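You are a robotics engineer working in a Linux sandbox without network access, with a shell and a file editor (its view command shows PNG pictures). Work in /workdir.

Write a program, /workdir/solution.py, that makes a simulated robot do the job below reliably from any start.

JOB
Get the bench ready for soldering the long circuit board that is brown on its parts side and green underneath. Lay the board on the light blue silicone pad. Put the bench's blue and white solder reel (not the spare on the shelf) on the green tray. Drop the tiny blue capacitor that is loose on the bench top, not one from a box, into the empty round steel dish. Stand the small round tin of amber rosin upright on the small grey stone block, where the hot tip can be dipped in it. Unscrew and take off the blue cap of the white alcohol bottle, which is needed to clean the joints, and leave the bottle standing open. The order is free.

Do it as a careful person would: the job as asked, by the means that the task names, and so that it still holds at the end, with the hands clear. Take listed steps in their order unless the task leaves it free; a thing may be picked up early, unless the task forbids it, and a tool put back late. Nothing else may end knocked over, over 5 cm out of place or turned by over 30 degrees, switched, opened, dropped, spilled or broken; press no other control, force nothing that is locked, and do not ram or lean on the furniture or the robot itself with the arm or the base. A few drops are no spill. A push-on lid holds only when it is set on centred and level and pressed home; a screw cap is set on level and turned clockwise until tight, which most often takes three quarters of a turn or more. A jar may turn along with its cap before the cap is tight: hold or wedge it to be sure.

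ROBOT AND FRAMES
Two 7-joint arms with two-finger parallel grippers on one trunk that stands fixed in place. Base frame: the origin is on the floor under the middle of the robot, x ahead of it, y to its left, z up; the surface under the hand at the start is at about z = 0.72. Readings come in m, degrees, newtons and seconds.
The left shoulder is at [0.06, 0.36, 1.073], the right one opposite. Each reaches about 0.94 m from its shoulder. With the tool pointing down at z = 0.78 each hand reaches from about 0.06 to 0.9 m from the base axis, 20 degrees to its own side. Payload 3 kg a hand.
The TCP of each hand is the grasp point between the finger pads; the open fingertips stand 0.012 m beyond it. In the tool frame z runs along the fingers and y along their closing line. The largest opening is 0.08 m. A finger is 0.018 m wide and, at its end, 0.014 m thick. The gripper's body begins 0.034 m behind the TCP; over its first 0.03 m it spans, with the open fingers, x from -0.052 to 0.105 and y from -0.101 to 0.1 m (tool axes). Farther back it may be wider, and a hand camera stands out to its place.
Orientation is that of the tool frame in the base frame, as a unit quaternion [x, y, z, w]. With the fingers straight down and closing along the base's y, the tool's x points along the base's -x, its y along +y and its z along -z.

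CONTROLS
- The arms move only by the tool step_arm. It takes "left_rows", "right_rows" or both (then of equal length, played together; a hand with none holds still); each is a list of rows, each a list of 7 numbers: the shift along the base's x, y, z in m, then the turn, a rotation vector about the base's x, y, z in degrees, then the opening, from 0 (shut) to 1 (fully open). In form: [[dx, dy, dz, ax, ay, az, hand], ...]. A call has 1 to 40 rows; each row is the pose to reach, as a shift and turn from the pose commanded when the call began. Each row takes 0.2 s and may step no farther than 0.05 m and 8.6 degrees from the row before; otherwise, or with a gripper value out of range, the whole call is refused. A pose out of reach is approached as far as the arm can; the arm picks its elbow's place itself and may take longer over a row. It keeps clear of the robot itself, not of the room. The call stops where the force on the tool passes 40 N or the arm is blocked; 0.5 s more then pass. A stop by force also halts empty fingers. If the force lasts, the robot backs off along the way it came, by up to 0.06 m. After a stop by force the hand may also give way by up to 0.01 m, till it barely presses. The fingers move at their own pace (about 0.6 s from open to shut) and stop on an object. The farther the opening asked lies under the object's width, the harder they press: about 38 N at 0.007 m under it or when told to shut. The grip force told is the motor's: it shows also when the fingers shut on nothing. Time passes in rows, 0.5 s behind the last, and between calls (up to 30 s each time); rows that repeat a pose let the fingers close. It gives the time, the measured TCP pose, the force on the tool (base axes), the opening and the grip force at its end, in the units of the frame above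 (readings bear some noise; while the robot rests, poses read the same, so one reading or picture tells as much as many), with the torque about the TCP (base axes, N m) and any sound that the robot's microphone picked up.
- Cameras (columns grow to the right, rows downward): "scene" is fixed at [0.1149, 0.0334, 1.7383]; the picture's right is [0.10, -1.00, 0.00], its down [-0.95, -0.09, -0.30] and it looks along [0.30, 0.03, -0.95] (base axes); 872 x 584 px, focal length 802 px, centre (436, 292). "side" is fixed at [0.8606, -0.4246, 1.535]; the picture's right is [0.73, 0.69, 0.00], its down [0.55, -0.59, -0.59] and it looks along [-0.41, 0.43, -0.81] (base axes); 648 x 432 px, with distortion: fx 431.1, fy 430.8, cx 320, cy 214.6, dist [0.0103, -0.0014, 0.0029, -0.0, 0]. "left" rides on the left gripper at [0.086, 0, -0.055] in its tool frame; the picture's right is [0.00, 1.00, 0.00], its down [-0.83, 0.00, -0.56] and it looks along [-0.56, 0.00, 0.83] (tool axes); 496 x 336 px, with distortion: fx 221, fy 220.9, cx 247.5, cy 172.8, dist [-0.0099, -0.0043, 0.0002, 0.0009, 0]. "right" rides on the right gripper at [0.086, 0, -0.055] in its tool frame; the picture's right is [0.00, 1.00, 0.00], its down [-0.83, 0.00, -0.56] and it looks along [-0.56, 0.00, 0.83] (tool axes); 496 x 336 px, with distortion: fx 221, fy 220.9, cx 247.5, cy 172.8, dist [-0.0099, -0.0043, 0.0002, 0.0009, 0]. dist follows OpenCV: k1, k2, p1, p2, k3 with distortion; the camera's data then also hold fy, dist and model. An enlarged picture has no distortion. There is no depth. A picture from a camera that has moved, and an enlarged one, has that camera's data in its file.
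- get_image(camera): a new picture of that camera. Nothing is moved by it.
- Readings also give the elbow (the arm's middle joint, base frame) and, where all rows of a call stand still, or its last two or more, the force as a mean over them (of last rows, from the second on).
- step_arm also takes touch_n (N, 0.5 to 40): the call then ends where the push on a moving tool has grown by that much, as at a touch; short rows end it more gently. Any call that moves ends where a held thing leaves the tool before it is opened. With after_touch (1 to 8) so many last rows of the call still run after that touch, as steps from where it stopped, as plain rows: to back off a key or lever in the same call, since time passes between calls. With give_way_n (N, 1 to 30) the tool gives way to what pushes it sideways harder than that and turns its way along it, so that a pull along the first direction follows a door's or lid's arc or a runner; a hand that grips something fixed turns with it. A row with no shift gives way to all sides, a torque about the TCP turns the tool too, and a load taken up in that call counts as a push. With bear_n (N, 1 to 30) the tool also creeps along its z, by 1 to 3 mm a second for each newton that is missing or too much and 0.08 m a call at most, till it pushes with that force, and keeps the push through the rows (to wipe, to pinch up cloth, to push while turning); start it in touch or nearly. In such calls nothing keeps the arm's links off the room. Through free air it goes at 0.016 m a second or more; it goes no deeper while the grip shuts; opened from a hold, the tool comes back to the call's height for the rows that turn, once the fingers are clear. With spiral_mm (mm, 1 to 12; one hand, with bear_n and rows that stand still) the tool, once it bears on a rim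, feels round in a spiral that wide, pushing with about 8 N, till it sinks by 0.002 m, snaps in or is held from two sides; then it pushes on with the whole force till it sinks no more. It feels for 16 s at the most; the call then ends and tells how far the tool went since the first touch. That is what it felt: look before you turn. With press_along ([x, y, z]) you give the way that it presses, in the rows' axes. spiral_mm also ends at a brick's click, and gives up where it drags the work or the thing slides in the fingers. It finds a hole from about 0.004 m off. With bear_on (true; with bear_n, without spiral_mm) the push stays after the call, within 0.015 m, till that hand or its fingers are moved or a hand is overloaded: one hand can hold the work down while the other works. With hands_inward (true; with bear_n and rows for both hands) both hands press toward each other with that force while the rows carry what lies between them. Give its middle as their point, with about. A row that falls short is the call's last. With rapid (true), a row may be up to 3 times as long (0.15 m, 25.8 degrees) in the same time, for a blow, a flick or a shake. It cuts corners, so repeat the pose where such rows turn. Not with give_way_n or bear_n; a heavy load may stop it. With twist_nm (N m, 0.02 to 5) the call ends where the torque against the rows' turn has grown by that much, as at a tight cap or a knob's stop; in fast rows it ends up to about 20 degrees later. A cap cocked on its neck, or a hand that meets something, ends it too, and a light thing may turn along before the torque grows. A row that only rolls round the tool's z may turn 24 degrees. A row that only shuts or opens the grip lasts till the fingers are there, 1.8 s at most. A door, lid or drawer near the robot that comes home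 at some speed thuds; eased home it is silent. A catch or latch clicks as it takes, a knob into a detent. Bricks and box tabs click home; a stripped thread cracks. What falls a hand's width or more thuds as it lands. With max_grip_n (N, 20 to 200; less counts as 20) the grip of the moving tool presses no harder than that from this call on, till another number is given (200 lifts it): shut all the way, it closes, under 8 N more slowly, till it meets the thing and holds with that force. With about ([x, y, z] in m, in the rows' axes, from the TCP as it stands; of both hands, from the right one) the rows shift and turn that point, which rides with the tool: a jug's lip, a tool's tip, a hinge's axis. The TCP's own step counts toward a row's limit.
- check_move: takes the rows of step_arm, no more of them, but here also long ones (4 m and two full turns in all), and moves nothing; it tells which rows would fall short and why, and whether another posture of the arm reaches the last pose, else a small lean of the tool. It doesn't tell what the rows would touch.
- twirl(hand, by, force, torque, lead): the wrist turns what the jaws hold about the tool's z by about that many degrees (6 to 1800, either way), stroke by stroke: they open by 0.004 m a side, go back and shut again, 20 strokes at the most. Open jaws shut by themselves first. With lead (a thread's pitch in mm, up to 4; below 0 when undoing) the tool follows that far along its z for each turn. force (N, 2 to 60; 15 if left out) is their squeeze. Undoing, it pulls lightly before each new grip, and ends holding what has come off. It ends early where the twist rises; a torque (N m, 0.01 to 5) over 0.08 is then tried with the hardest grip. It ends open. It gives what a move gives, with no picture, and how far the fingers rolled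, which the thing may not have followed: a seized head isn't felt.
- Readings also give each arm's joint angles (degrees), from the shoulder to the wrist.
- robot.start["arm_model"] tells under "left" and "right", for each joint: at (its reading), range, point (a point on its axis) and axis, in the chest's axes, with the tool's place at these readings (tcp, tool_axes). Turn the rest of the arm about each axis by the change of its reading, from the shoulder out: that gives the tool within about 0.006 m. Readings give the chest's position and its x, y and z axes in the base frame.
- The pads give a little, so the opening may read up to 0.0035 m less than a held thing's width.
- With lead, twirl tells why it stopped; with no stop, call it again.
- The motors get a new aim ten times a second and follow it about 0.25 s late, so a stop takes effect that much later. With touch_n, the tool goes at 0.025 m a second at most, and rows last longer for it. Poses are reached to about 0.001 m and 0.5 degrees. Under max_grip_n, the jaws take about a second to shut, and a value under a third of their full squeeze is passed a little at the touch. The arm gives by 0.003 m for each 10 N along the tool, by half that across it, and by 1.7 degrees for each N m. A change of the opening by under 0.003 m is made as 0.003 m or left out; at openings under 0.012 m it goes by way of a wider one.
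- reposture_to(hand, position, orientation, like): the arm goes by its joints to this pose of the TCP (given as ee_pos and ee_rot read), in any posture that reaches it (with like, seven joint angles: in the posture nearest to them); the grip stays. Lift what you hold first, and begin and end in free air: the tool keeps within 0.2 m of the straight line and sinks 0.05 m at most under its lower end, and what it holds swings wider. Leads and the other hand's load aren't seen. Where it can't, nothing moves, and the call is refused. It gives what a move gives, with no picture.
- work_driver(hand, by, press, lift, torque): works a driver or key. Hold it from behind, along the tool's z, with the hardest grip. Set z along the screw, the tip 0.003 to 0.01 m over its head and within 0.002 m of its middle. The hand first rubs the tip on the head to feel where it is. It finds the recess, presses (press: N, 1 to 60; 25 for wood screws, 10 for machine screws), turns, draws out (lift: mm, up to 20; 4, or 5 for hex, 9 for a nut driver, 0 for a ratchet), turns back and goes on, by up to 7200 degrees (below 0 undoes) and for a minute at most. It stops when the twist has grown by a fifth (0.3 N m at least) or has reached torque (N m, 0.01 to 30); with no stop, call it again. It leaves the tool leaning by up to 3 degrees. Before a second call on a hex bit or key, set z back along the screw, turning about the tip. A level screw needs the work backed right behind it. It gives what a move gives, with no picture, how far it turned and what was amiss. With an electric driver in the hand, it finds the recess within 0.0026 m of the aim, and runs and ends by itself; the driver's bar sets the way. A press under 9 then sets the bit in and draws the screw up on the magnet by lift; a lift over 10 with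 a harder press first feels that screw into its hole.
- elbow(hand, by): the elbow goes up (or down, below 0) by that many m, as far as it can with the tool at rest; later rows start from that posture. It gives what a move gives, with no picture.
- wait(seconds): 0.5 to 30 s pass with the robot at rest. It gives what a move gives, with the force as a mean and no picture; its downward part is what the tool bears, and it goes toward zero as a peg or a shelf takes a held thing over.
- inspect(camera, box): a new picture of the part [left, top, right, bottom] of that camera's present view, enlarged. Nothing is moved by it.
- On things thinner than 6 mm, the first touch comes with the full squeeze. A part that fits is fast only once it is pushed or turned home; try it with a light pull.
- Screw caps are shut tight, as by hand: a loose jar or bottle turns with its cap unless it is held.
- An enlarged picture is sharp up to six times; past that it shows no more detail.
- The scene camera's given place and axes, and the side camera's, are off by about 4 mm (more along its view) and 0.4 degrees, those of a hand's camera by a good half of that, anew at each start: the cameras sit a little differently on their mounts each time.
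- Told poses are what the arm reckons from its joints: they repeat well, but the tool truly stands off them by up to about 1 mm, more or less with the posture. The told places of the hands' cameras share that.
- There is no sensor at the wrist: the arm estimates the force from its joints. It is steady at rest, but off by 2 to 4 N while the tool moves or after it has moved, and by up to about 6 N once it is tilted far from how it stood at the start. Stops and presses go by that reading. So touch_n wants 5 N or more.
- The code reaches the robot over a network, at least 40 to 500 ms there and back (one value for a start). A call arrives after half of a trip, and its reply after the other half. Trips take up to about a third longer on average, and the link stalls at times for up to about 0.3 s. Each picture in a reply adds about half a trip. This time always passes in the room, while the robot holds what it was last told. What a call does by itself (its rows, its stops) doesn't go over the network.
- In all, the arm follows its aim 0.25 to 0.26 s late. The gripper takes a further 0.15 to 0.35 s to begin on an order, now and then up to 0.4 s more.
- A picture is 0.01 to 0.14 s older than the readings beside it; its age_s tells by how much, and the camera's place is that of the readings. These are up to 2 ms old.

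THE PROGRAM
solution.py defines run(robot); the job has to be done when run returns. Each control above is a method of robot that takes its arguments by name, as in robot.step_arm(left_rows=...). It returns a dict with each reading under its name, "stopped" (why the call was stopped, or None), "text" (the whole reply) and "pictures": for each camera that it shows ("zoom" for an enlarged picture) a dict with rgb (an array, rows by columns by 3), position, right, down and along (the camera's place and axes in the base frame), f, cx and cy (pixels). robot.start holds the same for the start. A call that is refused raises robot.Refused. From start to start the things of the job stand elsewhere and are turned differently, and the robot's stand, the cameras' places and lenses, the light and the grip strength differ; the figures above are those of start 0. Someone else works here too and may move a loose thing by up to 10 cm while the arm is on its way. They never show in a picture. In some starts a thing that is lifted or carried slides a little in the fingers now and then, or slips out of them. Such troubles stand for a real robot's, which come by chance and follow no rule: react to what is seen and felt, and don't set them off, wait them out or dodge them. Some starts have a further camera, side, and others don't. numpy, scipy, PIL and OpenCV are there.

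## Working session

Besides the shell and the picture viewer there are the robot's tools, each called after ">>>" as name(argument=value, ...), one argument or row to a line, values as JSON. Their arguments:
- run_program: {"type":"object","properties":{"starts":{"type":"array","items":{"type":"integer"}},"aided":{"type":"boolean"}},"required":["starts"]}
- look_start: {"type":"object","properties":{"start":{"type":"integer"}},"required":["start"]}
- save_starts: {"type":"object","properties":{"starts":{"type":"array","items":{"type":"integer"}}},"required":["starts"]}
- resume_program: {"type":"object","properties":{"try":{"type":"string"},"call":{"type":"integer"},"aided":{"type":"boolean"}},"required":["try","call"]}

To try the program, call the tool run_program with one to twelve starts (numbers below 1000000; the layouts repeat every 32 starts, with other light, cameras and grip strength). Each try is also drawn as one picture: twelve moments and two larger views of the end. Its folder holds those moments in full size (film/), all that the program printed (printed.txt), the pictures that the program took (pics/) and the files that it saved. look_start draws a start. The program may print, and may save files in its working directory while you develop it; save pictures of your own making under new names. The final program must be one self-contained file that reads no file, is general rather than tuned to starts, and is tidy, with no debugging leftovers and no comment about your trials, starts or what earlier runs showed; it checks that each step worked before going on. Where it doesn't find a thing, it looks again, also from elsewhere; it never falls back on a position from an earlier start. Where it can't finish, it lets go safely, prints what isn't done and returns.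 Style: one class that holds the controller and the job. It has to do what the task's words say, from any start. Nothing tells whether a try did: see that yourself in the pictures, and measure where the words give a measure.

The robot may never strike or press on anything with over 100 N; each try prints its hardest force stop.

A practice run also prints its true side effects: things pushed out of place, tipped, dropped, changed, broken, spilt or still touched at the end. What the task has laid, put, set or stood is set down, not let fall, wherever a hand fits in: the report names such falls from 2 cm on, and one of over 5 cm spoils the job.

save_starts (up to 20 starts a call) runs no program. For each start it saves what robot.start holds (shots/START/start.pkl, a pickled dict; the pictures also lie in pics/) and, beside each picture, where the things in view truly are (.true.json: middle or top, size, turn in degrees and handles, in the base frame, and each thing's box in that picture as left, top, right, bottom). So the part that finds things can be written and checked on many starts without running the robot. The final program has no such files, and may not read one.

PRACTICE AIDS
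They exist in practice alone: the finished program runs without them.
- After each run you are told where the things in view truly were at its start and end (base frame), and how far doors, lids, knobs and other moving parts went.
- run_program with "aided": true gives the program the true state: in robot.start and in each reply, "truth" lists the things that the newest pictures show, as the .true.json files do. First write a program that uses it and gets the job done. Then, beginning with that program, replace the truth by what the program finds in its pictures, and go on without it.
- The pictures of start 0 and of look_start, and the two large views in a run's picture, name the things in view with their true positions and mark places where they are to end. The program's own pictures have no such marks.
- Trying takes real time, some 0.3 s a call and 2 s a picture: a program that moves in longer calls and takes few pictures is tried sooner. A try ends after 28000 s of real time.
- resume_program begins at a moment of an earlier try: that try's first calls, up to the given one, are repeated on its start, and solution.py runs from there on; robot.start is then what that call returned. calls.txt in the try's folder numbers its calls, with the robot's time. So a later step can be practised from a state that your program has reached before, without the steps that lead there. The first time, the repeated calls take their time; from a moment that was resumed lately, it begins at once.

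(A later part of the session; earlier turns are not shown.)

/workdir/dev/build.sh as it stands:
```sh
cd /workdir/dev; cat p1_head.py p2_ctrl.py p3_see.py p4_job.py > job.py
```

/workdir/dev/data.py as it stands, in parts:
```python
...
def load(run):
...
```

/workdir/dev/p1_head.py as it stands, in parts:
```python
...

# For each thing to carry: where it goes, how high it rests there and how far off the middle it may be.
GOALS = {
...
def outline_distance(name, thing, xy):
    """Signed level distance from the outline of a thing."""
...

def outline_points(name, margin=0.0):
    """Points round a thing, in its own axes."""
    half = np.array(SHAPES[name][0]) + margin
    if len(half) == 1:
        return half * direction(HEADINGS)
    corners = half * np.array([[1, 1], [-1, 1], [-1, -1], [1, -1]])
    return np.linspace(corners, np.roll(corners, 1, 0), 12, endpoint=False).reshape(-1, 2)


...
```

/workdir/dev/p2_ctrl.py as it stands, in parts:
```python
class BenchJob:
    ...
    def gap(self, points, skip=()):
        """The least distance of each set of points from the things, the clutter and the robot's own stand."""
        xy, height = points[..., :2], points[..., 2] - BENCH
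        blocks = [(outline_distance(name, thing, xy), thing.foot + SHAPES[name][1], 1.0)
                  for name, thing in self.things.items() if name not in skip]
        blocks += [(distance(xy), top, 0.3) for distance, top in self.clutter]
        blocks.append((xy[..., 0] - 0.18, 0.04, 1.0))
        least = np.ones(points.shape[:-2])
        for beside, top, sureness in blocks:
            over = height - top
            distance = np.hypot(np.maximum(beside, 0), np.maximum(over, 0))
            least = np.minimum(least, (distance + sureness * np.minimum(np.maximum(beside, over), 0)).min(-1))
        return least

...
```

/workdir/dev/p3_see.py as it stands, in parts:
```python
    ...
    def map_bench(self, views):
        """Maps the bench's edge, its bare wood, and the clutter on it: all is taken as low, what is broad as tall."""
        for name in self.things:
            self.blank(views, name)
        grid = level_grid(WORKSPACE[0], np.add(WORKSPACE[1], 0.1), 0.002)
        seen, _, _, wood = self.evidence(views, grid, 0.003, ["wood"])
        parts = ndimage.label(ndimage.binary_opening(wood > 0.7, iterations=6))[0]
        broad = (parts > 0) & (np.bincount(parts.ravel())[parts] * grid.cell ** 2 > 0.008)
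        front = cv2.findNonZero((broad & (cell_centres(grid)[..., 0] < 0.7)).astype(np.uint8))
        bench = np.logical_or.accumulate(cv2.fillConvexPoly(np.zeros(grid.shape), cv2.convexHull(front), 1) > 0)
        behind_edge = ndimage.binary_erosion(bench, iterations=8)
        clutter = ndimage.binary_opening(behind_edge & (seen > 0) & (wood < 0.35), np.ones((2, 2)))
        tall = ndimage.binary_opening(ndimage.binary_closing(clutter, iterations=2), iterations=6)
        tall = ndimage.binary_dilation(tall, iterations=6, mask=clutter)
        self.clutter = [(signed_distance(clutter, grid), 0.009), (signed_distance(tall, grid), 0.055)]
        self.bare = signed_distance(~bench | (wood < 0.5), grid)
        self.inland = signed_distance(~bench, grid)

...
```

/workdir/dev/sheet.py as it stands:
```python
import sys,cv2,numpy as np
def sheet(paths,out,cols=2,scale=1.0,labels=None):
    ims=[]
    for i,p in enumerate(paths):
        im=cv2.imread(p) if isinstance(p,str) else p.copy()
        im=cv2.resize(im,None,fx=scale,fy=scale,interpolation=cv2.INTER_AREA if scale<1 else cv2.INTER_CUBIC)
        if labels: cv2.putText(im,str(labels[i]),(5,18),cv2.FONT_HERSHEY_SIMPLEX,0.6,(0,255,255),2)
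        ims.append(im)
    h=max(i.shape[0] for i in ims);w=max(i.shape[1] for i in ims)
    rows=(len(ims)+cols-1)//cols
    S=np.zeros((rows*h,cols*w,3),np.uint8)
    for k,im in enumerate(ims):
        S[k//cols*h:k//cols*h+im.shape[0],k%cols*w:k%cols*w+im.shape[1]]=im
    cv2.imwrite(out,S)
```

View /workdir/view/b.png

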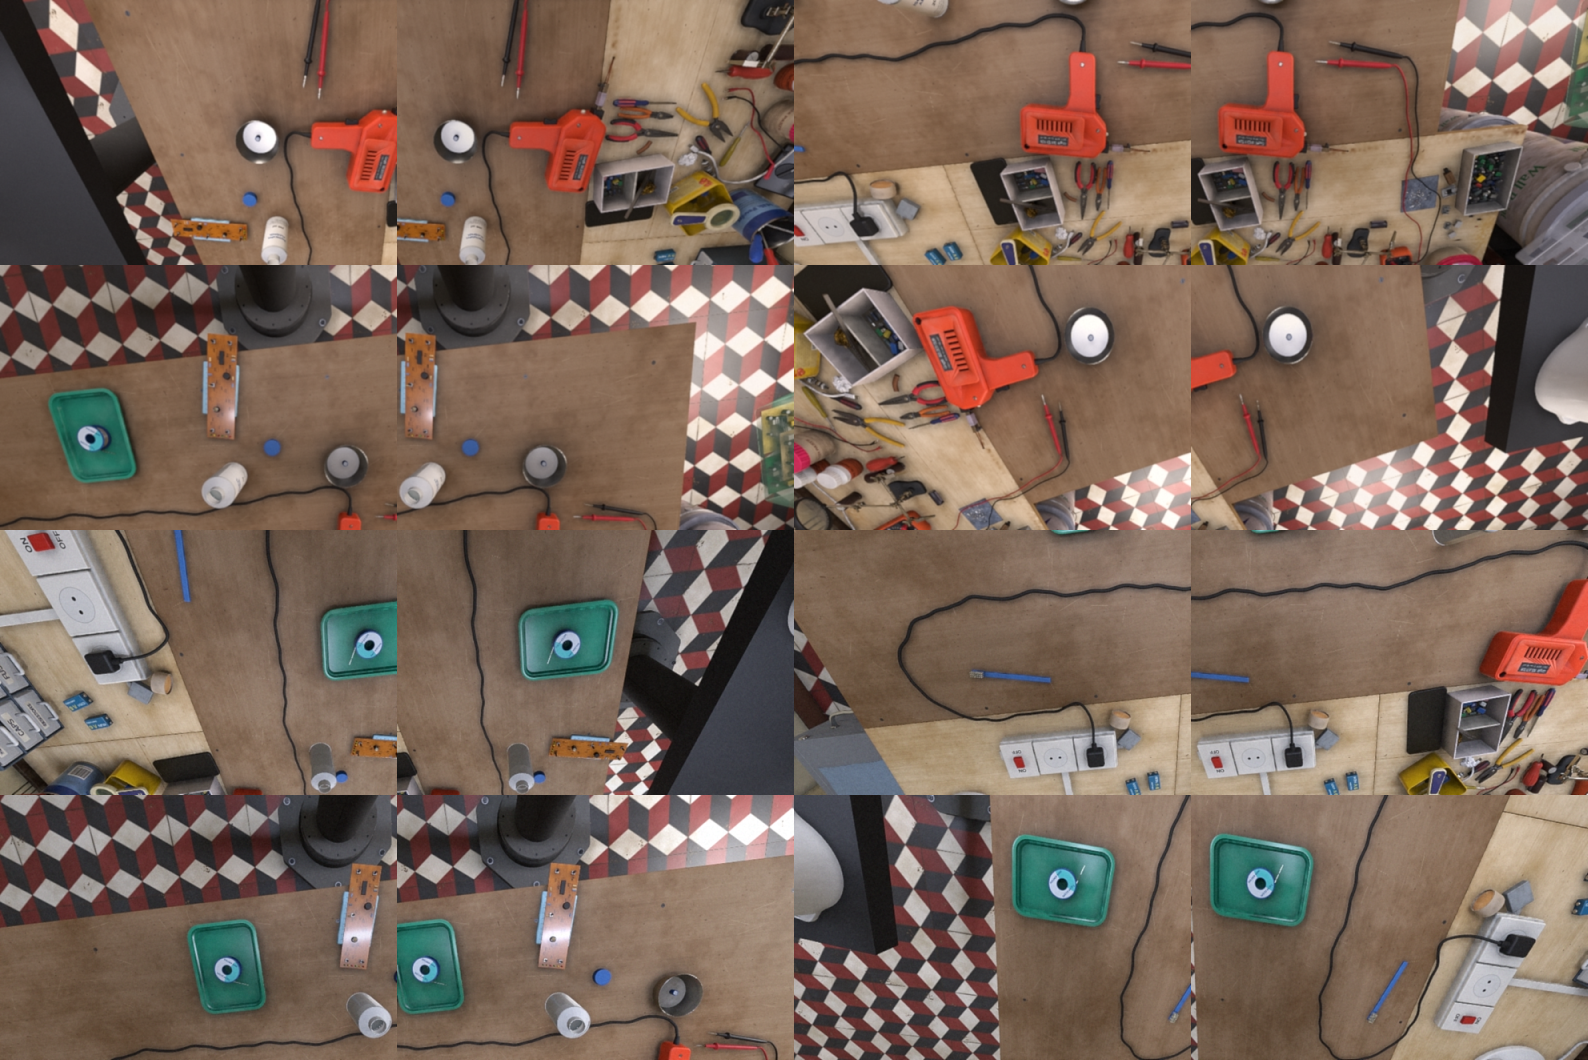

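View /workdir/view/a.png

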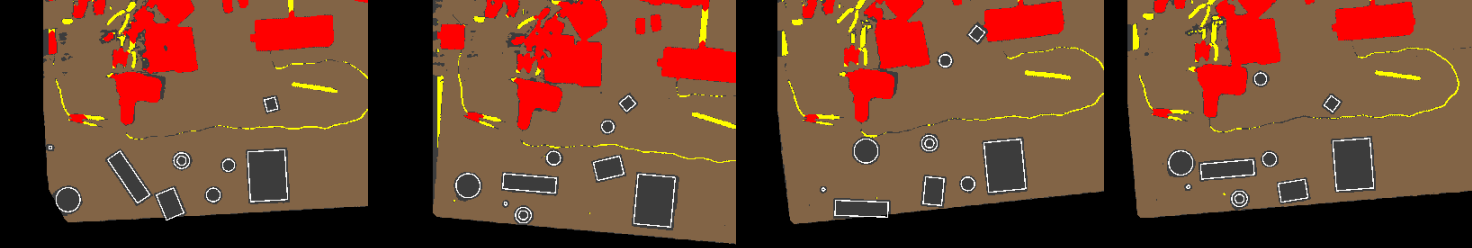

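```bash
cd /workdir/dev && cat handview.py | head -20; python3 - <<'E'
import pickle,numpy as np
H=pickle.load(open('hand.pkl','rb'));print(type(H), getattr(H,'shape',None), list(H)[:5] if isinstance(H,dict) else '')
E
```

```text
import sys,pickle;sys.path.insert(0,'dev')
from base import *
from sheet import sheet
out=pickle.load(open('dev/hand.pkl','rb'))
def rect(k,ax,ext,sc,off=0):
    z,p,R,q=out[k]
    a=np.arange(ext[0],ext[1],1/sc);c=np.arange(ext[2],ext[3],1/sc)
    A,C=np.meshgrid(a,c)
    X=p+A[...,None]*R[:,ax]+C[...,None]*R[:,2]+off*R[:,1-ax]
    d=X-z['position'];w=d@z['along']
    im=cv2.remap(z['rgb'][...,::-1],(z['cx']+z['f']*(d@z['right'])/w).astype('f4'),(z['cy']+z['f']*(d@z['down'])/w).astype('f4'),cv2.INTER_CUBIC)
    st=0.02 if sc<6000 else 0.01
    for g in np.arange(-0.4,0.4,st):
        u=int((g-ext[0])*sc);v=int((g-ext[2])*sc)
        cv2.line(im,(u,0),(u,9999),(0,200,0),1);cv2.line(im,(0,v),(9999,v),(0,200,0),1)
        cv2.putText(im,'%d'%round(g*1000),(u+1,10),0,0.35,(0,0,255),1);cv2.putText(im,'%d'%round(g*1000),(0,v-1),0,0.35,(0,0,255),1)
    return im
sheet([rect(0,0,(-.12,.13,-.2,.03),2400),rect(2,1,(-.125,.125,-.2,.03),2400),rect(5,0,(-.04,.04,-.05,.02),7500),rect(4,1,(-.01,.07,-.05,.02),7500)],'view/a.png',2)
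sheet([out[1][0]['rgb'][...,::-1],out[3][0]['rgb'][...,::-1]],'view/b.png',2)
<class 'list'> None 
```

```bash
cd /workdir/dev && python3 - <<'E'
s=open('p1_head.py').read()
s=s.replace('''# For each thing to carry: where''','''# How thick the walls of the hollow things are.
WALLS = {"dish": 0.005, "tray": 0.010}

# For each thing to carry: where''')
s=s.replace('''def outline_points(''','''def solid_distance(name, thing, xy):
    """Signed level distance from a thing or, if it is hollow, from its wall."""
    distance = outline_distance(name, thing, xy)
    return np.maximum(distance, -distance - WALLS.get(name, 1.0))


def outline_points(''')
open('p1_head.py','w').write(s)
s=open('p2_ctrl.py').read()
s=s.replace("blocks = [(outline_distance(name, thing, xy)","blocks = [(solid_distance(name, thing, xy)")
s=s.replace("for name, thing in self.things.items() if name not in skip]","for name, thing in self.things.items() if name in WALLS or name not in skip]")
open('p2_ctrl.py','w').write(s)
s=open('p3_see.py').read()
s=s.replace("(wood < 0.35)","(wood < 0.5)")
open('p3_see.py','w').write(s)
E
sh build.sh; python3 off.py ../runs/010_start102
```

```text
102 12s cap 0.78/1.1 tray 0.76/0.5 reel 0.81/2.1 bloc 0.90/1.8 tin 0.76/0.9 dish 0.76/1.4 capa 0.56/1.5 pad 0.88/0.6 boar 0.60/1.0 yaw [12, 0, -1]
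    reel l t0 a0.00 -2>-60 m-0.4 | tin r t0 a0.00 60>45 m-0.2 | capa l t15 a0.00 0>-45 m-4.2 | boar r t0 a0.00 34>22 m-0.2 | cap l t0 a0.00 90>0 m-1.0 2.2s
```

>>> run_program(
  starts=[106,110,112,114,115,116,117,118,119,120],
  aided=true,
)

```text
start 106: the program ran to its end; ended at 457 s after 254 calls; force stops 0; side effects: none; picture: runs/011_start106/film.png
truly, at the start (base frame, m): green control board middle [0.4, 0.294, 0.728], turned 103.0 degrees; blue silicone heat pad middle [0.433, -0.16, 0.724], turned 117.0 degrees; solder reel middle [0.54, -0.124, 0.73], turned -59.0 degrees; green tray top [0.461, -0.31, 0.722], turned 5.0 degrees; new blue capacitor middle [0.403, 0.137, 0.726], turned 80.0 degrees; steel dish middle [0.486, 0.105, 0.736], turned -172.0 degrees; rosin tin middle [0.822, -0.247, 0.732], turned 154.0 degrees; grey abrasive block middle [0.75, -0.018, 0.727], turned -164.0 degrees; alcohol bottle middle [0.444, -0.001, 0.781], turned -168.0 degrees; gun trigger middle [0.69, 0.187, 0.746], slid to -0.0 (shut 0.0, open 0.005); alcohol bottle cap middle [0.444, -0.001, 0.838], turned -168.0 degrees; red test probe middle [0.637, 0.282, 0.725], turned -94.0 degrees; black test probe middle [0.618, 0.3, 0.725], turned -101.0 degrees; soldering gun middle [0.702, 0.176, 0.746], turned 83.0 degrees; soldering gun cord middle [0.692, -0.329, 0.725]; green tray middle [0.461, -0.31, 0.727], turned 5.0 degrees
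truly, at the end (base frame, m): green control board middle [0.434, -0.162, 0.736], turned 26.0 degrees; blue silicone heat pad middle [0.433, -0.16, 0.724], turned 117.0 degrees; solder reel middle [0.464, -0.322, 0.732], turned -78.0 degrees; green tray top [0.461, -0.31, 0.722], turned 5.0 degrees; new blue capacitor middle [0.46, 0.164, 0.73], turned 47.0 degrees; steel dish middle [0.461, 0.164, 0.736], turned -172.0 degrees; rosin tin middle [0.75, -0.02, 0.746], turned 167.0 degrees; grey abrasive block middle [0.75, -0.018, 0.727], turned -165.0 degrees; alcohol bottle middle [0.442, -0.001, 0.781], turned -168.0 degrees
truly, parts that move: gun trigger slides from 0 (shut) to 5 (open) mm: -0 at the start, -0 to -0 on the way, -0 at the end; right crocodile clip turns from 0 (shut) to 24 (open) degrees: -0 at the start, -0 to -0 on the way, -0 at the end; right clip arm turns from 0 (shut) to 60 (open) degrees: -0 at the start, -0 to -0 on the way, -0 at the end; stand lens turns from 0 (shut) to 70 (open) degrees: 0 at the start, 0 to 0 on the way, 0 at the end; red socket switch turns from -12 (shut) to 12 (open) degrees: 12 at the start, 12 to 12 on the way, 12 at the end; long-nose pliers handle turns from 0 (shut) to 38 (open) degrees: -0 at the start, -0 to -0 on the way, -0 at the end; tweezers leg turns from 0 (shut) to 3 (open) degrees: -0 at the start, -0 to -0 on the way, -0 at the end
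26 survey
26 PLAN reel r t0 a0.00 94>74 m-0.9
43 PLAN boar r t0 a0.00 102>26 m-1.0
64 PLAN tin r t15 a0.00 -180>-150 m-1.6
71 ## CONFIRM tin False none 
71 FAILED
97 survey
97 PLAN capa r t0 a0.00 165>119 m-1.9
109 ## CONFIRM dish False none 
109 FAILED
143 survey
143 PLAN tin r t0 a0.00 15>30 m-2.2
161 PLAN capa r t0 a0.00 135>150 m-2.3
179 PLAN cap l t0 a0.00 120>0 m-2.0
253 survey
The bench is ready.
real 497 s, clock 457

start 110: the program ran to its end; ended at 333 s after 177 calls; force stops 0; side effects: none; picture: runs/011_start110/film.png
truly, at the start (base frame, m): green control board middle [0.355, 0.331, 0.728], turned 96.0 degrees; blue silicone heat pad middle [0.459, -0.055, 0.724], turned -72.0 degrees; solder reel middle [0.479, 0.054, 0.73], turned 66.0 degrees; green tray top [0.467, -0.299, 0.722], turned 4.0 degrees; new blue capacitor middle [0.452, 0.362, 0.726], turned -58.0 degrees; steel dish middle [0.508, 0.2, 0.736], turned -178.0 degrees; rosin tin middle [0.66, -0.161, 0.732], turned 7.0 degrees; grey abrasive block middle [0.757, -0.231, 0.727], turned -74.0 degrees; alcohol bottle middle [0.375, 0.025, 0.781], turned -169.0 degrees; black test probe middle [0.632, 0.309, 0.725], turned -102.0 degrees; red test probe middle [0.652, 0.29, 0.725], turned -95.0 degrees; gun trigger middle [0.703, 0.195, 0.746], slid to -0.0 (shut 0.0, open 0.005); alcohol bottle cap middle [0.375, 0.025, 0.838], turned -169.0 degrees; soldering gun cord middle [0.698, -0.321, 0.725]; soldering gun middle [0.715, 0.184, 0.746], turned 83.0 degrees; bulged capacitor middle [0.357, 0.368, 0.728], turned 96.0 degrees
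truly, at the end (base frame, m): green control board middle [0.457, -0.056, 0.736], turned 3.0 degrees; blue silicone heat pad middle [0.459, -0.055, 0.724], turned -73.0 degrees; solder reel middle [0.467, -0.286, 0.732], turned 91.0 degrees; green tray top [0.467, -0.299, 0.722], turned 4.0 degrees; new blue capacitor middle [0.508, 0.201, 0.73], turned -72.0 degrees; steel dish middle [0.508, 0.2, 0.736], turned -178.0 degrees; rosin tin middle [0.757, -0.23, 0.746], turned -8.0 degrees; grey abrasive block middle [0.758, -0.231, 0.727], turned -74.0 degrees; alcohol bottle middle [0.373, 0.025, 0.781], turned -170.0 degrees
truly, parts that move: gun trigger slides from 0 (shut) to 5 (open) mm: -0 at the start, -0 to -0 on the way, -0 at the end; right crocodile clip turns from 0 (shut) to 24 (open) degrees: -0 at the start, -0 to -0 on the way, -0 at the end; right clip arm turns from 0 (shut) to 60 (open) degrees: -0 at the start, -0 to -0 on the way, -0 at the end; long-nose pliers handle turns from 0 (shut) to 38 (open) degrees: -0 at the start, -0 to -0 on the way, -0 at the end; red socket switch turns from -12 (shut) to 12 (open) degrees: 12 at the start, 12 to 12 on the way, 12 at the end
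26 survey
26 PLAN tin r t0 a0.00 0>-15 m-0.3
43 PLAN reel l t0 a0.00 229>255 m-0.9
62 PLAN boar r t0 a0.00 95>3 m-1.1
84 PLAN capa l t0 a0.00 -75>-90 m-2.7
103 PLAN cap l t0 a0.00 105>0 m-4.0
176 survey capacitor 0.44
The bench is ready.
real 397 s, clock 333

start 112: the program ran to its end; ended at 496 s after 247 calls; force stops 0; side effects: none; picture: runs/011_start112/film.png
truly, at the start (base frame, m): green control board middle [0.489, 0.052, 0.728], turned 58.0 degrees; blue silicone heat pad middle [0.337, 0.077, 0.724], turned -96.0 degrees; solder reel middle [0.491, -0.115, 0.73], turned 149.0 degrees; green tray top [0.412, -0.313, 0.722], turned -1.0 degrees; new blue capacitor middle [0.539, 0.198, 0.726], turned -103.0 degrees; steel dish middle [0.39, 0.278, 0.736], turned -58.0 degrees; rosin tin middle [0.641, -0.135, 0.732], turned -99.0 degrees; grey abrasive block middle [0.523, -0.425, 0.727], turned -168.0 degrees; alcohol bottle middle [0.35, -0.043, 0.781], turned -74.0 degrees; soldering gun cord middle [0.64, -0.355, 0.725]; green tray middle [0.412, -0.313, 0.727], turned -1.0 degrees; gun trigger middle [0.689, 0.159, 0.746], slid to -0.0 (shut 0.0, open 0.005); soldering gun middle [0.7, 0.147, 0.746], turned 78.0 degrees; cleaning brush middle [0.694, -0.491, 0.727], turned -103.0 degrees; red test probe middle [0.646, 0.258, 0.725], turned -100.0 degrees; black test probe middle [0.628, 0.279, 0.725], turned -107.0 degrees
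truly, at the end (base frame, m): green control board middle [0.338, 0.079, 0.736], turned 130.0 degrees; blue silicone heat pad middle [0.337, 0.077, 0.724], turned -95.0 degrees; solder reel middle [0.403, -0.304, 0.732], turned 136.0 degrees; green tray top [0.412, -0.313, 0.722], turned -1.0 degrees; new blue capacitor middle [0.391, 0.278, 0.73], turned -83.0 degrees; steel dish middle [0.39, 0.279, 0.736], turned -58.0 degrees; rosin tin middle [0.523, -0.425, 0.746], turned -103.0 degrees; grey abrasive block middle [0.523, -0.425, 0.727], turned -168.0 degrees; alcohol bottle middle [0.35, -0.042, 0.781], turned -67.0 degrees
truly, parts that move: gun trigger slides from 0 (shut) to 5 (open) mm: -0 at the start, -0 to -0 on the way, -0 at the end; right crocodile clip turns from 0 (shut) to 24 (open) degrees: -0 at the start, -0 to -0 on the way, -0 at the end; right clip arm turns from 0 (shut) to 60 (open) degrees: -0 at the start, -0 to -0 on the way, -0 at the end; left crocodile clip turns from 0 (shut) to 24 (open) degrees: -0 at the start, -0 to -0 on the way, -0 at the end; red socket switch turns from -12 (shut) to 12 (open) degrees: 12 at the start, 12 to 12 on the way, 12 at the end
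26 survey
26 PLAN reel l t0 a0.00 299>285 m-0.4
44 PLAN tin r t0 a0.00 30>0 m-0.4
56 FAILED
83 survey
83 PLAN tin r t0 a0.00 165>165 m-0.9
101 PLAN boar r t0 a0.02 57>159 m-1.5
108 ## CONFIRM board False 0.47/11.2 moved 12.1
108 FAILED
134 survey
134 PLAN capa r t0 a0.00 15>29 m-2.0
152 PLAN boar l t0 a0.00 237>309 m-2.4
173 PLAN cap l t0 a0.00 150>0 m-9.3
246 survey
The bench is ready.
real 521 s, clock 496

start 114: the program ran to its end; ended at 654 s after 332 calls; force stops 0; side effects: none; picture: runs/011_start114/film.png
truly, at the start (base frame, m): green control board middle [0.376, 0.091, 0.728], turned -87.0 degrees; blue silicone heat pad middle [0.423, -0.138, 0.724], turned 23.0 degrees; solder reel middle [0.54, -0.107, 0.73], turned -64.0 degrees; green tray top [0.466, -0.271, 0.722], turned 2.0 degrees; new blue capacitor middle [0.521, 0.164, 0.726], turned -108.0 degrees; steel dish middle [0.365, 0.258, 0.736], turned 17.0 degrees; rosin tin middle [0.738, -0.247, 0.732], turned -133.0 degrees; grey abrasive block middle [0.766, -0.169, 0.727], turned 162.0 degrees; alcohol bottle middle [0.539, -0.011, 0.781], turned 135.0 degrees; gun trigger middle [0.719, 0.215, 0.746], slid to -0.0 (shut 0.0, open 0.005); soldering gun cord middle [0.696, -0.301, 0.725]; red test probe middle [0.67, 0.312, 0.725], turned -97.0 degrees; black test probe middle [0.652, 0.331, 0.725], turned -104.0 degrees; alcohol bottle cap middle [0.539, -0.011, 0.838], turned 135.0 degrees; soldering gun middle [0.73, 0.204, 0.746], turned 81.0 degrees; green tray middle [0.466, -0.271, 0.727], turned 2.0 degrees
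truly, at the end (base frame, m): green control board middle [0.422, -0.136, 0.736], turned 159.0 degrees; blue silicone heat pad middle [0.423, -0.138, 0.724], turned 23.0 degrees; solder reel middle [0.467, -0.283, 0.732], turned -86.0 degrees; green tray top [0.466, -0.271, 0.722], turned 2.0 degrees; new blue capacitor middle [0.366, 0.256, 0.73], turned -92.0 degrees; steel dish middle [0.366, 0.258, 0.736], turned 17.0 degrees; rosin tin middle [0.765, -0.171, 0.746], turned -133.0 degrees; grey abrasive block middle [0.766, -0.169, 0.727], turned 162.0 degrees; alcohol bottle middle [0.54, -0.013, 0.781], turned 141.0 degrees
truly, parts that move: gun trigger slides from 0 (shut) to 5 (open) mm: -0 at the start, -0 to -0 on the way, -0 at the end; right crocodile clip turns from 0 (shut) to 24 (open) degrees: -0 at the start, -0 to -0 on the way, -0 at the end; right clip arm turns from 0 (shut) to 60 (open) degrees: -0 at the start, -0 to -0 on the way, -0 at the end; red socket switch turns from -12 (shut) to 12 (open) degrees: 12 at the start, 12 to 12 on the way, 12 at the end; tweezers leg turns from 0 (shut) to 3 (open) degrees: -0 at the start, -0 to -0 on the way, -0 at the end; long-nose pliers handle turns from 0 (shut) to 38 (open) degrees: -0 at the start, -0 to -0 on the way, -0 at the end
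26 survey
26 PLAN tin r t0 a0.00 45>44 m-0.2
43 PLAN reel r t0 a0.00 -232>-255 m-1.0
61 PLAN capa r t0 a0.00 -15>0 m-1.9
68 ## CONFIRM capacitor False none 
68 FAILED
94 survey
94 PLAN boar r t0 a0.00 92>158 m-2.0
104 FAILED
131 survey
131 PLAN boar l t0 a0.00 272>338 m-2.1
141 FAILED
168 survey
168 PLAN boar l t0 a0.00 305>158 m-2.1
180 FAILED
208 survey
208 PLAN capa r t0 a0.00 15>29 m-2.3
214 ## CONFIRM capacitor True none 
219 ## CONFIRM dish True 0.18/2.6 moved 1.9
225 ## CONFIRM capacitor True 0.14/1.5 moved 1.1
225 PLAN boar r t0 a0.00 48>-21 m-2.4
245 PLAN cap l t0 a0.00 105>0 m-0.3
331 survey
The bench is ready.
real 723 s, clock 654

start 115: the program ran to its end; ended at 416 s after 208 calls; force stops 0; side effects: none; picture: runs/011_start115/film.png
truly, at the start (base frame, m): green control board middle [0.502, 0.237, 0.728], turned -180.0 degrees; blue silicone heat pad middle [0.444, -0.014, 0.724], turned -64.0 degrees; solder reel middle [0.468, -0.139, 0.73], turned 145.0 degrees; green tray top [0.507, -0.256, 0.722], turned 6.0 degrees; new blue capacitor middle [0.36, 0.224, 0.726], turned -137.0 degrees; steel dish middle [0.511, 0.367, 0.736], turned 147.0 degrees; rosin tin middle [0.573, -0.104, 0.732], turned -161.0 degrees; grey abrasive block middle [0.714, -0.282, 0.727], turned 97.0 degrees; alcohol bottle middle [0.396, 0.095, 0.781], turned -25.0 degrees; gun trigger middle [0.727, 0.246, 0.746], slid to -0.0 (shut 0.0, open 0.005); alcohol bottle cap middle [0.396, 0.095, 0.838], turned -25.0 degrees; bulged capacitor middle [0.466, 0.243, 0.728], turned -180.0 degrees; red test probe middle [0.672, 0.34, 0.725], turned -93.0 degrees; black test probe middle [0.652, 0.358, 0.725], turned -100.0 degrees; green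 tray middle [0.507, -0.256, 0.727], turned 6.0 degrees; soldering gun middle [0.739, 0.235, 0.746], turned 84.0 degrees
truly, at the end (base frame, m): green control board middle [0.444, -0.014, 0.736], turned 161.0 degrees; blue silicone heat pad middle [0.444, -0.014, 0.724], turned -64.0 degrees; solder reel middle [0.503, -0.246, 0.732], turned 118.0 degrees; green tray top [0.507, -0.256, 0.722], turned 6.0 degrees; new blue capacitor middle [0.511, 0.368, 0.73], turned -107.0 degrees; steel dish middle [0.511, 0.367, 0.736], turned 147.0 degrees; rosin tin middle [0.714, -0.283, 0.746], turned 119.0 degrees; grey abrasive block middle [0.714, -0.282, 0.727], turned 97.0 degrees; alcohol bottle middle [0.395, 0.095, 0.781], turned -25.0 degrees
truly, parts that move: gun trigger slides from 0 (shut) to 5 (open) mm: -0 at the start, -0 to -0 on the way, -0 at the end; tweezers leg turns from 0 (shut) to 3 (open) degrees: -0 at the start, -0 to -0 on the way, -0 at the end; right crocodile clip turns from 0 (shut) to 24 (open) degrees: -0 at the start, -0 to -0 on the way, -0 at the end; red socket switch turns from -12 (shut) to 12 (open) degrees: 12 at the start, 12 to 12 on the way, 12 at the end
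26 survey
26 PLAN tin r t0 a0.00 0>-15 m-0.1
32 ## CONFIRM tin False none 
32 FAILED
58 survey
58 PLAN reel l t0 a0.00 -32>-60 m-0.9
75 PLAN tin r t0 a0.00 90>15 m-0.7
94 PLAN boar r t0 a0.00 180>161 m-1.7
115 PLAN capa l t0 a0.00 -60>-30 m-3.8
134 PLAN cap l t0 a0.00 105>0 m-3.6
207 survey
The bench is ready.
real 440 s, clock 416

start 116: the program ran to its end; ended at 454 s after 206 calls; force stops 0; side effects: none; picture: runs/011_start116/film.png
truly, at the start (base frame, m): green control board middle [0.536, 0.135, 0.728], turned 24.0 degrees; blue silicone heat pad middle [0.563, -0.121, 0.724], turned -125.0 degrees; solder reel middle [0.681, -0.132, 0.73], turned -90.0 degrees; green tray top [0.643, -0.285, 0.722], turned 7.0 degrees; new blue capacitor middle [0.612, 0.242, 0.726], turned -11.0 degrees; steel dish middle [0.688, 0.282, 0.736], turned 106.0 degrees; rosin tin middle [0.833, 0.029, 0.732], turned -45.0 degrees; grey abrasive block middle [0.77, -0.343, 0.727], turned -3.0 degrees; alcohol bottle middle [0.571, 0.028, 0.781], turned -14.0 degrees; alcohol bottle cap middle [0.571, 0.028, 0.838], turned -14.0 degrees; green tray middle [0.643, -0.285, 0.727], turned 7.0 degrees; bulged capacitor middle [0.571, 0.144, 0.728], turned 24.0 degrees; gun trigger middle [0.855, 0.219, 0.746], slid to -0.0 (shut 0.0, open 0.005); black test probe middle [0.778, 0.33, 0.725], turned -99.0 degrees; red test probe middle [0.799, 0.312, 0.725], turned -92.0 degrees; soldering gun middle [0.867, 0.209, 0.746], turned 85.0 degrees
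truly, at the end (base frame, m): green control board middle [0.56, -0.121, 0.736], turned -35.0 degrees; blue silicone heat pad middle [0.563, -0.121, 0.724], turned -125.0 degrees; solder reel middle [0.643, -0.299, 0.732], turned -94.0 degrees; green tray top [0.643, -0.285, 0.722], turned 7.0 degrees; new blue capacitor middle [0.69, 0.28, 0.73], turned -12.0 degrees; steel dish middle [0.688, 0.282, 0.736], turned 106.0 degrees; rosin tin middle [0.771, -0.343, 0.746], turned -89.0 degrees; grey abrasive block middle [0.77, -0.343, 0.727], turned -3.0 degrees; alcohol bottle middle [0.559, 0.037, 0.781], turned -16.0 degrees
truly, parts that move: gun trigger slides from 0 (shut) to 5 (open) mm: -0 at the start, -0 to -0 on the way, -0 at the end; red socket switch turns from -12 (shut) to 12 (open) degrees: 12 at the start, 12 to 12 on the way, 12 at the end
26 survey capacitor 0.36
26 PLAN reel r t0 a0.00 -236>-239 m-0.1
43 PLAN capa l t0 a0.00 45>44 m-1.8
62 PLAN boar r t0 a0.06 24>-35 m-2.1
84 PLAN tin r t35 a0.00 -165>-210 m-2.2
102 PLAN cap l t0 a0.00 105>0 m-0.5
107 ## CONFIRM cap False 0.86/2.0 moved 14.1
107 FAILED
133 survey
133 PLAN cap r t0 a0.00 -165>0 m-1.5
205 survey capacitor 0.41
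The bench is ready.
real 485 s, clock 453

start 117: the program ran to its end; ended at 349 s after 175 calls; force stops 0; side effects: none; picture: runs/011_start117/film.png
truly, at the start (base frame, m): green control board middle [0.378, 0.169, 0.728], turned 81.0 degrees; blue silicone heat pad middle [0.416, -0.037, 0.724], turned 159.0 degrees; solder reel middle [0.522, -0.162, 0.73], turned 101.0 degrees; green tray top [0.433, -0.333, 0.722], turned -1.0 degrees; new blue capacitor middle [0.455, 0.285, 0.726], turned -135.0 degrees; steel dish middle [0.566, 0.343, 0.736], turned -95.0 degrees; rosin tin middle [0.665, -0.349, 0.732], turned 54.0 degrees; grey abrasive block middle [0.559, -0.34, 0.727], turned -134.0 degrees; alcohol bottle middle [0.36, -0.22, 0.781], turned 48.0 degrees; alcohol bottle cap middle [0.36, -0.22, 0.838], turned 48.0 degrees; green tray middle [0.433, -0.333, 0.727], turned -1.0 degrees; soldering gun cord middle [0.661, -0.374, 0.725]; gun trigger middle [0.709, 0.14, 0.746], slid to -0.0 (shut 0.0, open 0.005); soldering gun middle [0.72, 0.128, 0.746], turned 78.0 degrees; red test probe middle [0.665, 0.24, 0.725], turned -100.0 degrees; black test probe middle [0.648, 0.26, 0.725], turned -107.0 degrees
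truly, at the end (base frame, m): green control board middle [0.417, -0.039, 0.736], turned 99.0 degrees; blue silicone heat pad middle [0.416, -0.037, 0.724], turned 159.0 degrees; solder reel middle [0.433, -0.326, 0.732], turned 92.0 degrees; green tray top [0.433, -0.333, 0.722], turned -1.0 degrees; new blue capacitor middle [0.565, 0.342, 0.73], turned -120.0 degrees; steel dish middle [0.566, 0.343, 0.736], turned -95.0 degrees; rosin tin middle [0.557, -0.34, 0.746], turned 54.0 degrees; grey abrasive block middle [0.559, -0.34, 0.727], turned -134.0 degrees; alcohol bottle middle [0.359, -0.22, 0.781], turned 56.0 degrees
truly, parts that move: gun trigger slides from 0 (shut) to 5 (open) mm: -0 at the start, -0 to -0 on the way, -0 at the end; right crocodile clip turns from 0 (shut) to 24 (open) degrees: -0 at the start, -0 to -0 on the way, -0 at the end; right clip arm turns from 0 (shut) to 60 (open) degrees: -0 at the start, -0 to -0 on the way, -0 at the end; red socket switch turns from -12 (shut) to 12 (open) degrees: 12 at the start, 12 to 12 on the way, 12 at the end
26 survey
26 PLAN tin r t0 a0.00 0>0 m-0.4
43 PLAN boar r t0 a0.00 81>99 m-1.0
63 PLAN reel r t0 a0.00 128>119 m-1.2
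81 PLAN capa l t0 a0.00 -15>0 m-2.6
100 PLAN cap r t0 a0.00 -15>0 m-2.3
174 survey
The bench is ready.
real 415 s, clock 349

start 118: the program ran to its end; ended at 385 s after 176 calls; force stops 0; side effects: none; picture: runs/011_start118/film.png
truly, at the start (base frame, m): green control board middle [0.399, 0.111, 0.728], turned -137.0 degrees; blue silicone heat pad middle [0.406, -0.22, 0.724], turned -80.0 degrees; solder reel middle [0.476, -0.121, 0.73], turned -87.0 degrees; green tray top [0.449, -0.339, 0.722], turned 1.0 degrees; new blue capacitor middle [0.444, 0.005, 0.726], turned 144.0 degrees; steel dish middle [0.504, 0.305, 0.736], turned -15.0 degrees; rosin tin middle [0.687, -0.165, 0.732], turned -18.0 degrees; grey abrasive block middle [0.771, -0.269, 0.727], turned 0.0 degrees; alcohol bottle middle [0.523, -0.014, 0.781], turned -154.0 degrees; alcohol bottle cap middle [0.523, -0.014, 0.838], turned -154.0 degrees; gun trigger middle [0.71, 0.143, 0.746], slid to -0.0 (shut 0.0, open 0.005); red test probe middle [0.664, 0.241, 0.725], turned -98.0 degrees; black test probe middle [0.645, 0.261, 0.725], turned -105.0 degrees; soldering gun middle [0.721, 0.131, 0.746], turned 80.0 degrees; green tray middle [0.449, -0.339, 0.727], turned 1.0 degrees; soldering gun cord middle [0.679, -0.372, 0.725]
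truly, at the end (base frame, m): green control board middle [0.404, -0.218, 0.736], turned -170.0 degrees; blue silicone heat pad middle [0.406, -0.22, 0.724], turned -80.0 degrees; solder reel middle [0.448, -0.352, 0.732], turned -105.0 degrees; green tray top [0.449, -0.339, 0.722], turned 1.0 degrees; new blue capacitor middle [0.504, 0.304, 0.73], turned 169.0 degrees; steel dish middle [0.505, 0.305, 0.736], turned -15.0 degrees; rosin tin middle [0.769, -0.27, 0.746], turned -34.0 degrees; grey abrasive block middle [0.771, -0.269, 0.727], turned 0.0 degrees; alcohol bottle middle [0.523, -0.014, 0.781], turned -153.0 degrees
truly, parts that move: gun trigger slides from 0 (shut) to 5 (open) mm: -0 at the start, -0 to -0 on the way, -0 at the end; right crocodile clip turns from 0 (shut) to 24 (open) degrees: -0 at the start, -0 to -0 on the way, -0 at the end; right clip arm turns from 0 (shut) to 60 (open) degrees: -0 at the start, -0 to -0 on the way, -0 at the end; tweezers leg turns from 0 (shut) to 3 (open) degrees: -0 at the start, -0 to -0 on the way, -0 at the end
26 survey
26 PLAN tin r t0 a0.00 -15>-29 m-0.1
43 PLAN boar l t0 a0.00 43>10 m-0.9
64 PLAN reel r t0 a0.00 -251>-270 m-1.0
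83 PLAN capa l t0 a0.00 30>59 m-2.7
102 PLAN cap l t0 a0.00 -180>0 m-0.5
175 survey
The bench is ready.
real 423 s, clock 385

start 119: the program ran to its end; ended at 379 s after 207 calls; force stops 0; side effects: none; picture: runs/011_start119/film.png
truly, at the start (base frame, m): green control board middle [0.43, 0.114, 0.728], turned 14.0 degrees; blue silicone heat pad middle [0.401, -0.069, 0.724], turned 23.0 degrees; solder reel middle [0.559, -0.209, 0.73], turned -90.0 degrees; green tray top [0.478, -0.337, 0.722], turned 0.0 degrees; new blue capacitor middle [0.577, 0.204, 0.726], turned 11.0 degrees; steel dish middle [0.492, 0.317, 0.736], turned -154.0 degrees; rosin tin middle [0.686, -0.202, 0.732], turned -38.0 degrees; grey abrasive block middle [0.535, -0.128, 0.727], turned -129.0 degrees; alcohol bottle middle [0.512, 0.005, 0.781], turned -66.0 degrees; alcohol bottle cap middle [0.512, 0.005, 0.838], turned -66.0 degrees; green tray middle [0.478, -0.337, 0.727], turned 0.0 degrees; bulged capacitor middle [0.467, 0.117, 0.728], turned 14.0 degrees; black test probe middle [0.69, 0.257, 0.725], turned -106.0 degrees; soldering gun cord middle [0.706, -0.377, 0.725]; red test probe middle [0.708, 0.237, 0.725], turned -99.0 degrees; gun trigger middle [0.752, 0.137, 0.746], slid to -0.0 (shut 0.0, open 0.005)
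truly, at the end (base frame, m): green control board middle [0.403, -0.069, 0.736], turned -83.0 degrees; blue silicone heat pad middle [0.401, -0.069, 0.724], turned 23.0 degrees; solder reel middle [0.477, -0.351, 0.732], turned -103.0 degrees; green tray top [0.478, -0.337, 0.722], turned 0.0 degrees; new blue capacitor middle [0.491, 0.318, 0.73], turned 32.0 degrees; steel dish middle [0.492, 0.317, 0.736], turned -154.0 degrees; rosin tin middle [0.533, -0.127, 0.746], turned -69.0 degrees; grey abrasive block middle [0.535, -0.128, 0.727], turned -129.0 degrees; alcohol bottle middle [0.512, 0.005, 0.781], turned -67.0 degrees
truly, parts that move: gun trigger slides from 0 (shut) to 5 (open) mm: -0 at the start, -0 to -0 on the way, -0 at the end; right crocodile clip turns from 0 (shut) to 24 (open) degrees: -0 at the start, -0 to -0 on the way, -0 at the end
26 survey
26 PLAN tin r t0 a0.00 165>135 m-0.3
32 ## CONFIRM tin False none 
32 FAILED
58 survey
58 PLAN tin r t0 a0.00 -15>-45 m-0.7
76 PLAN reel r t0 a0.00 -257>-270 m-0.9
94 PLAN boar r t0 a0.00 194>96 m-1.5
114 PLAN capa l t0 a0.00 -15>0 m-2.3
133 PLAN cap l t0 a0.00 105>0 m-0.8
206 survey
The bench is ready.
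real 444 s, clock 379

start 120: the program ran to its end; ended at 580 s after 294 calls; force stops 0; side effects: none; picture: runs/011_start120/film.png
truly, at the start (base frame, m): green control board middle [0.458, 0.317, 0.728], turned 168.0 degrees; blue silicone heat pad middle [0.482, -0.056, 0.724], turned 154.0 degrees; solder reel middle [0.45, -0.161, 0.73], turned 19.0 degrees; green tray top [0.467, -0.287, 0.722], turned -2.0 degrees; new blue capacitor middle [0.574, 0.434, 0.726], turned -66.0 degrees; steel dish middle [0.413, 0.198, 0.736], turned -36.0 degrees; rosin tin middle [0.582, 0.112, 0.732], turned 143.0 degrees; grey abrasive block middle [0.902, -0.186, 0.727], turned 75.0 degrees; alcohol bottle middle [0.576, -0.035, 0.781], turned -157.0 degrees; soldering gun cord middle [0.693, -0.335, 0.725]; bulged capacitor middle [0.424, 0.33, 0.728], turned 168.0 degrees; black test probe middle [0.699, 0.299, 0.725], turned -108.0 degrees; alcohol bottle cap middle [0.576, -0.035, 0.838], turned -157.0 degrees; red test probe middle [0.716, 0.278, 0.725], turned -101.0 degrees; green tray middle [0.467, -0.287, 0.727], turned -2.0 degrees; gun trigger middle [0.757, 0.177, 0.746], slid to -0.0 (shut 0.0, open 0.005)
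truly, at the end (base frame, m): green control board middle [0.481, -0.057, 0.736], turned 65.0 degrees; blue silicone heat pad middle [0.482, -0.056, 0.724], turned 154.0 degrees; solder reel middle [0.477, -0.281, 0.732], turned 34.0 degrees; green tray top [0.467, -0.287, 0.722], turned -2.0 degrees; new blue capacitor middle [0.414, 0.198, 0.73], turned -65.0 degrees; steel dish middle [0.413, 0.198, 0.736], turned -36.0 degrees; rosin tin middle [0.903, -0.187, 0.746], turned 165.0 degrees; grey abrasive block middle [0.903, -0.186, 0.727], turned 75.0 degrees; alcohol bottle middle [0.576, -0.034, 0.781], turned -157.0 degrees
truly, parts that move: gun trigger slides from 0 (shut) to 5 (open) mm: -0 at the start, -0 to -0 on the way, -0 at the end; right crocodile clip turns from 0 (shut) to 24 (open) degrees: -0 at the start, -0 to -0 on the way, -0 at the end; tweezers leg turns from 0 (shut) to 3 (open) degrees: -0 at the start, -0 to -0 on the way, -0 at the end
26 survey capacitor 0.41
26 PLAN reel l t0 a0.00 -135>-120 m-0.6
44 PLAN boar r t0 a0.00 168>65 m-1.6
56 FAILED
83 survey capacitor 0.30
83 PLAN boar l t0 a0.02 253>245 m-1.1
102 PLAN capa l t0 a0.00 -90>-120 m-2.6
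120 PLAN tin r t42 a0.00 150>-120 m-5.1
132 FAILED
163 survey
163 PLAN tin r t42 a0.00 120>-120 m-5.8
174 FAILED
201 survey
201 PLAN tin r t25 a0.00 -165>-165 m-6.7
220 PLAN cap r t0 a0.00 -105>0 m-0.7
293 survey bottle 0.43
The bench is ready.
real 600 s, clock 580
```

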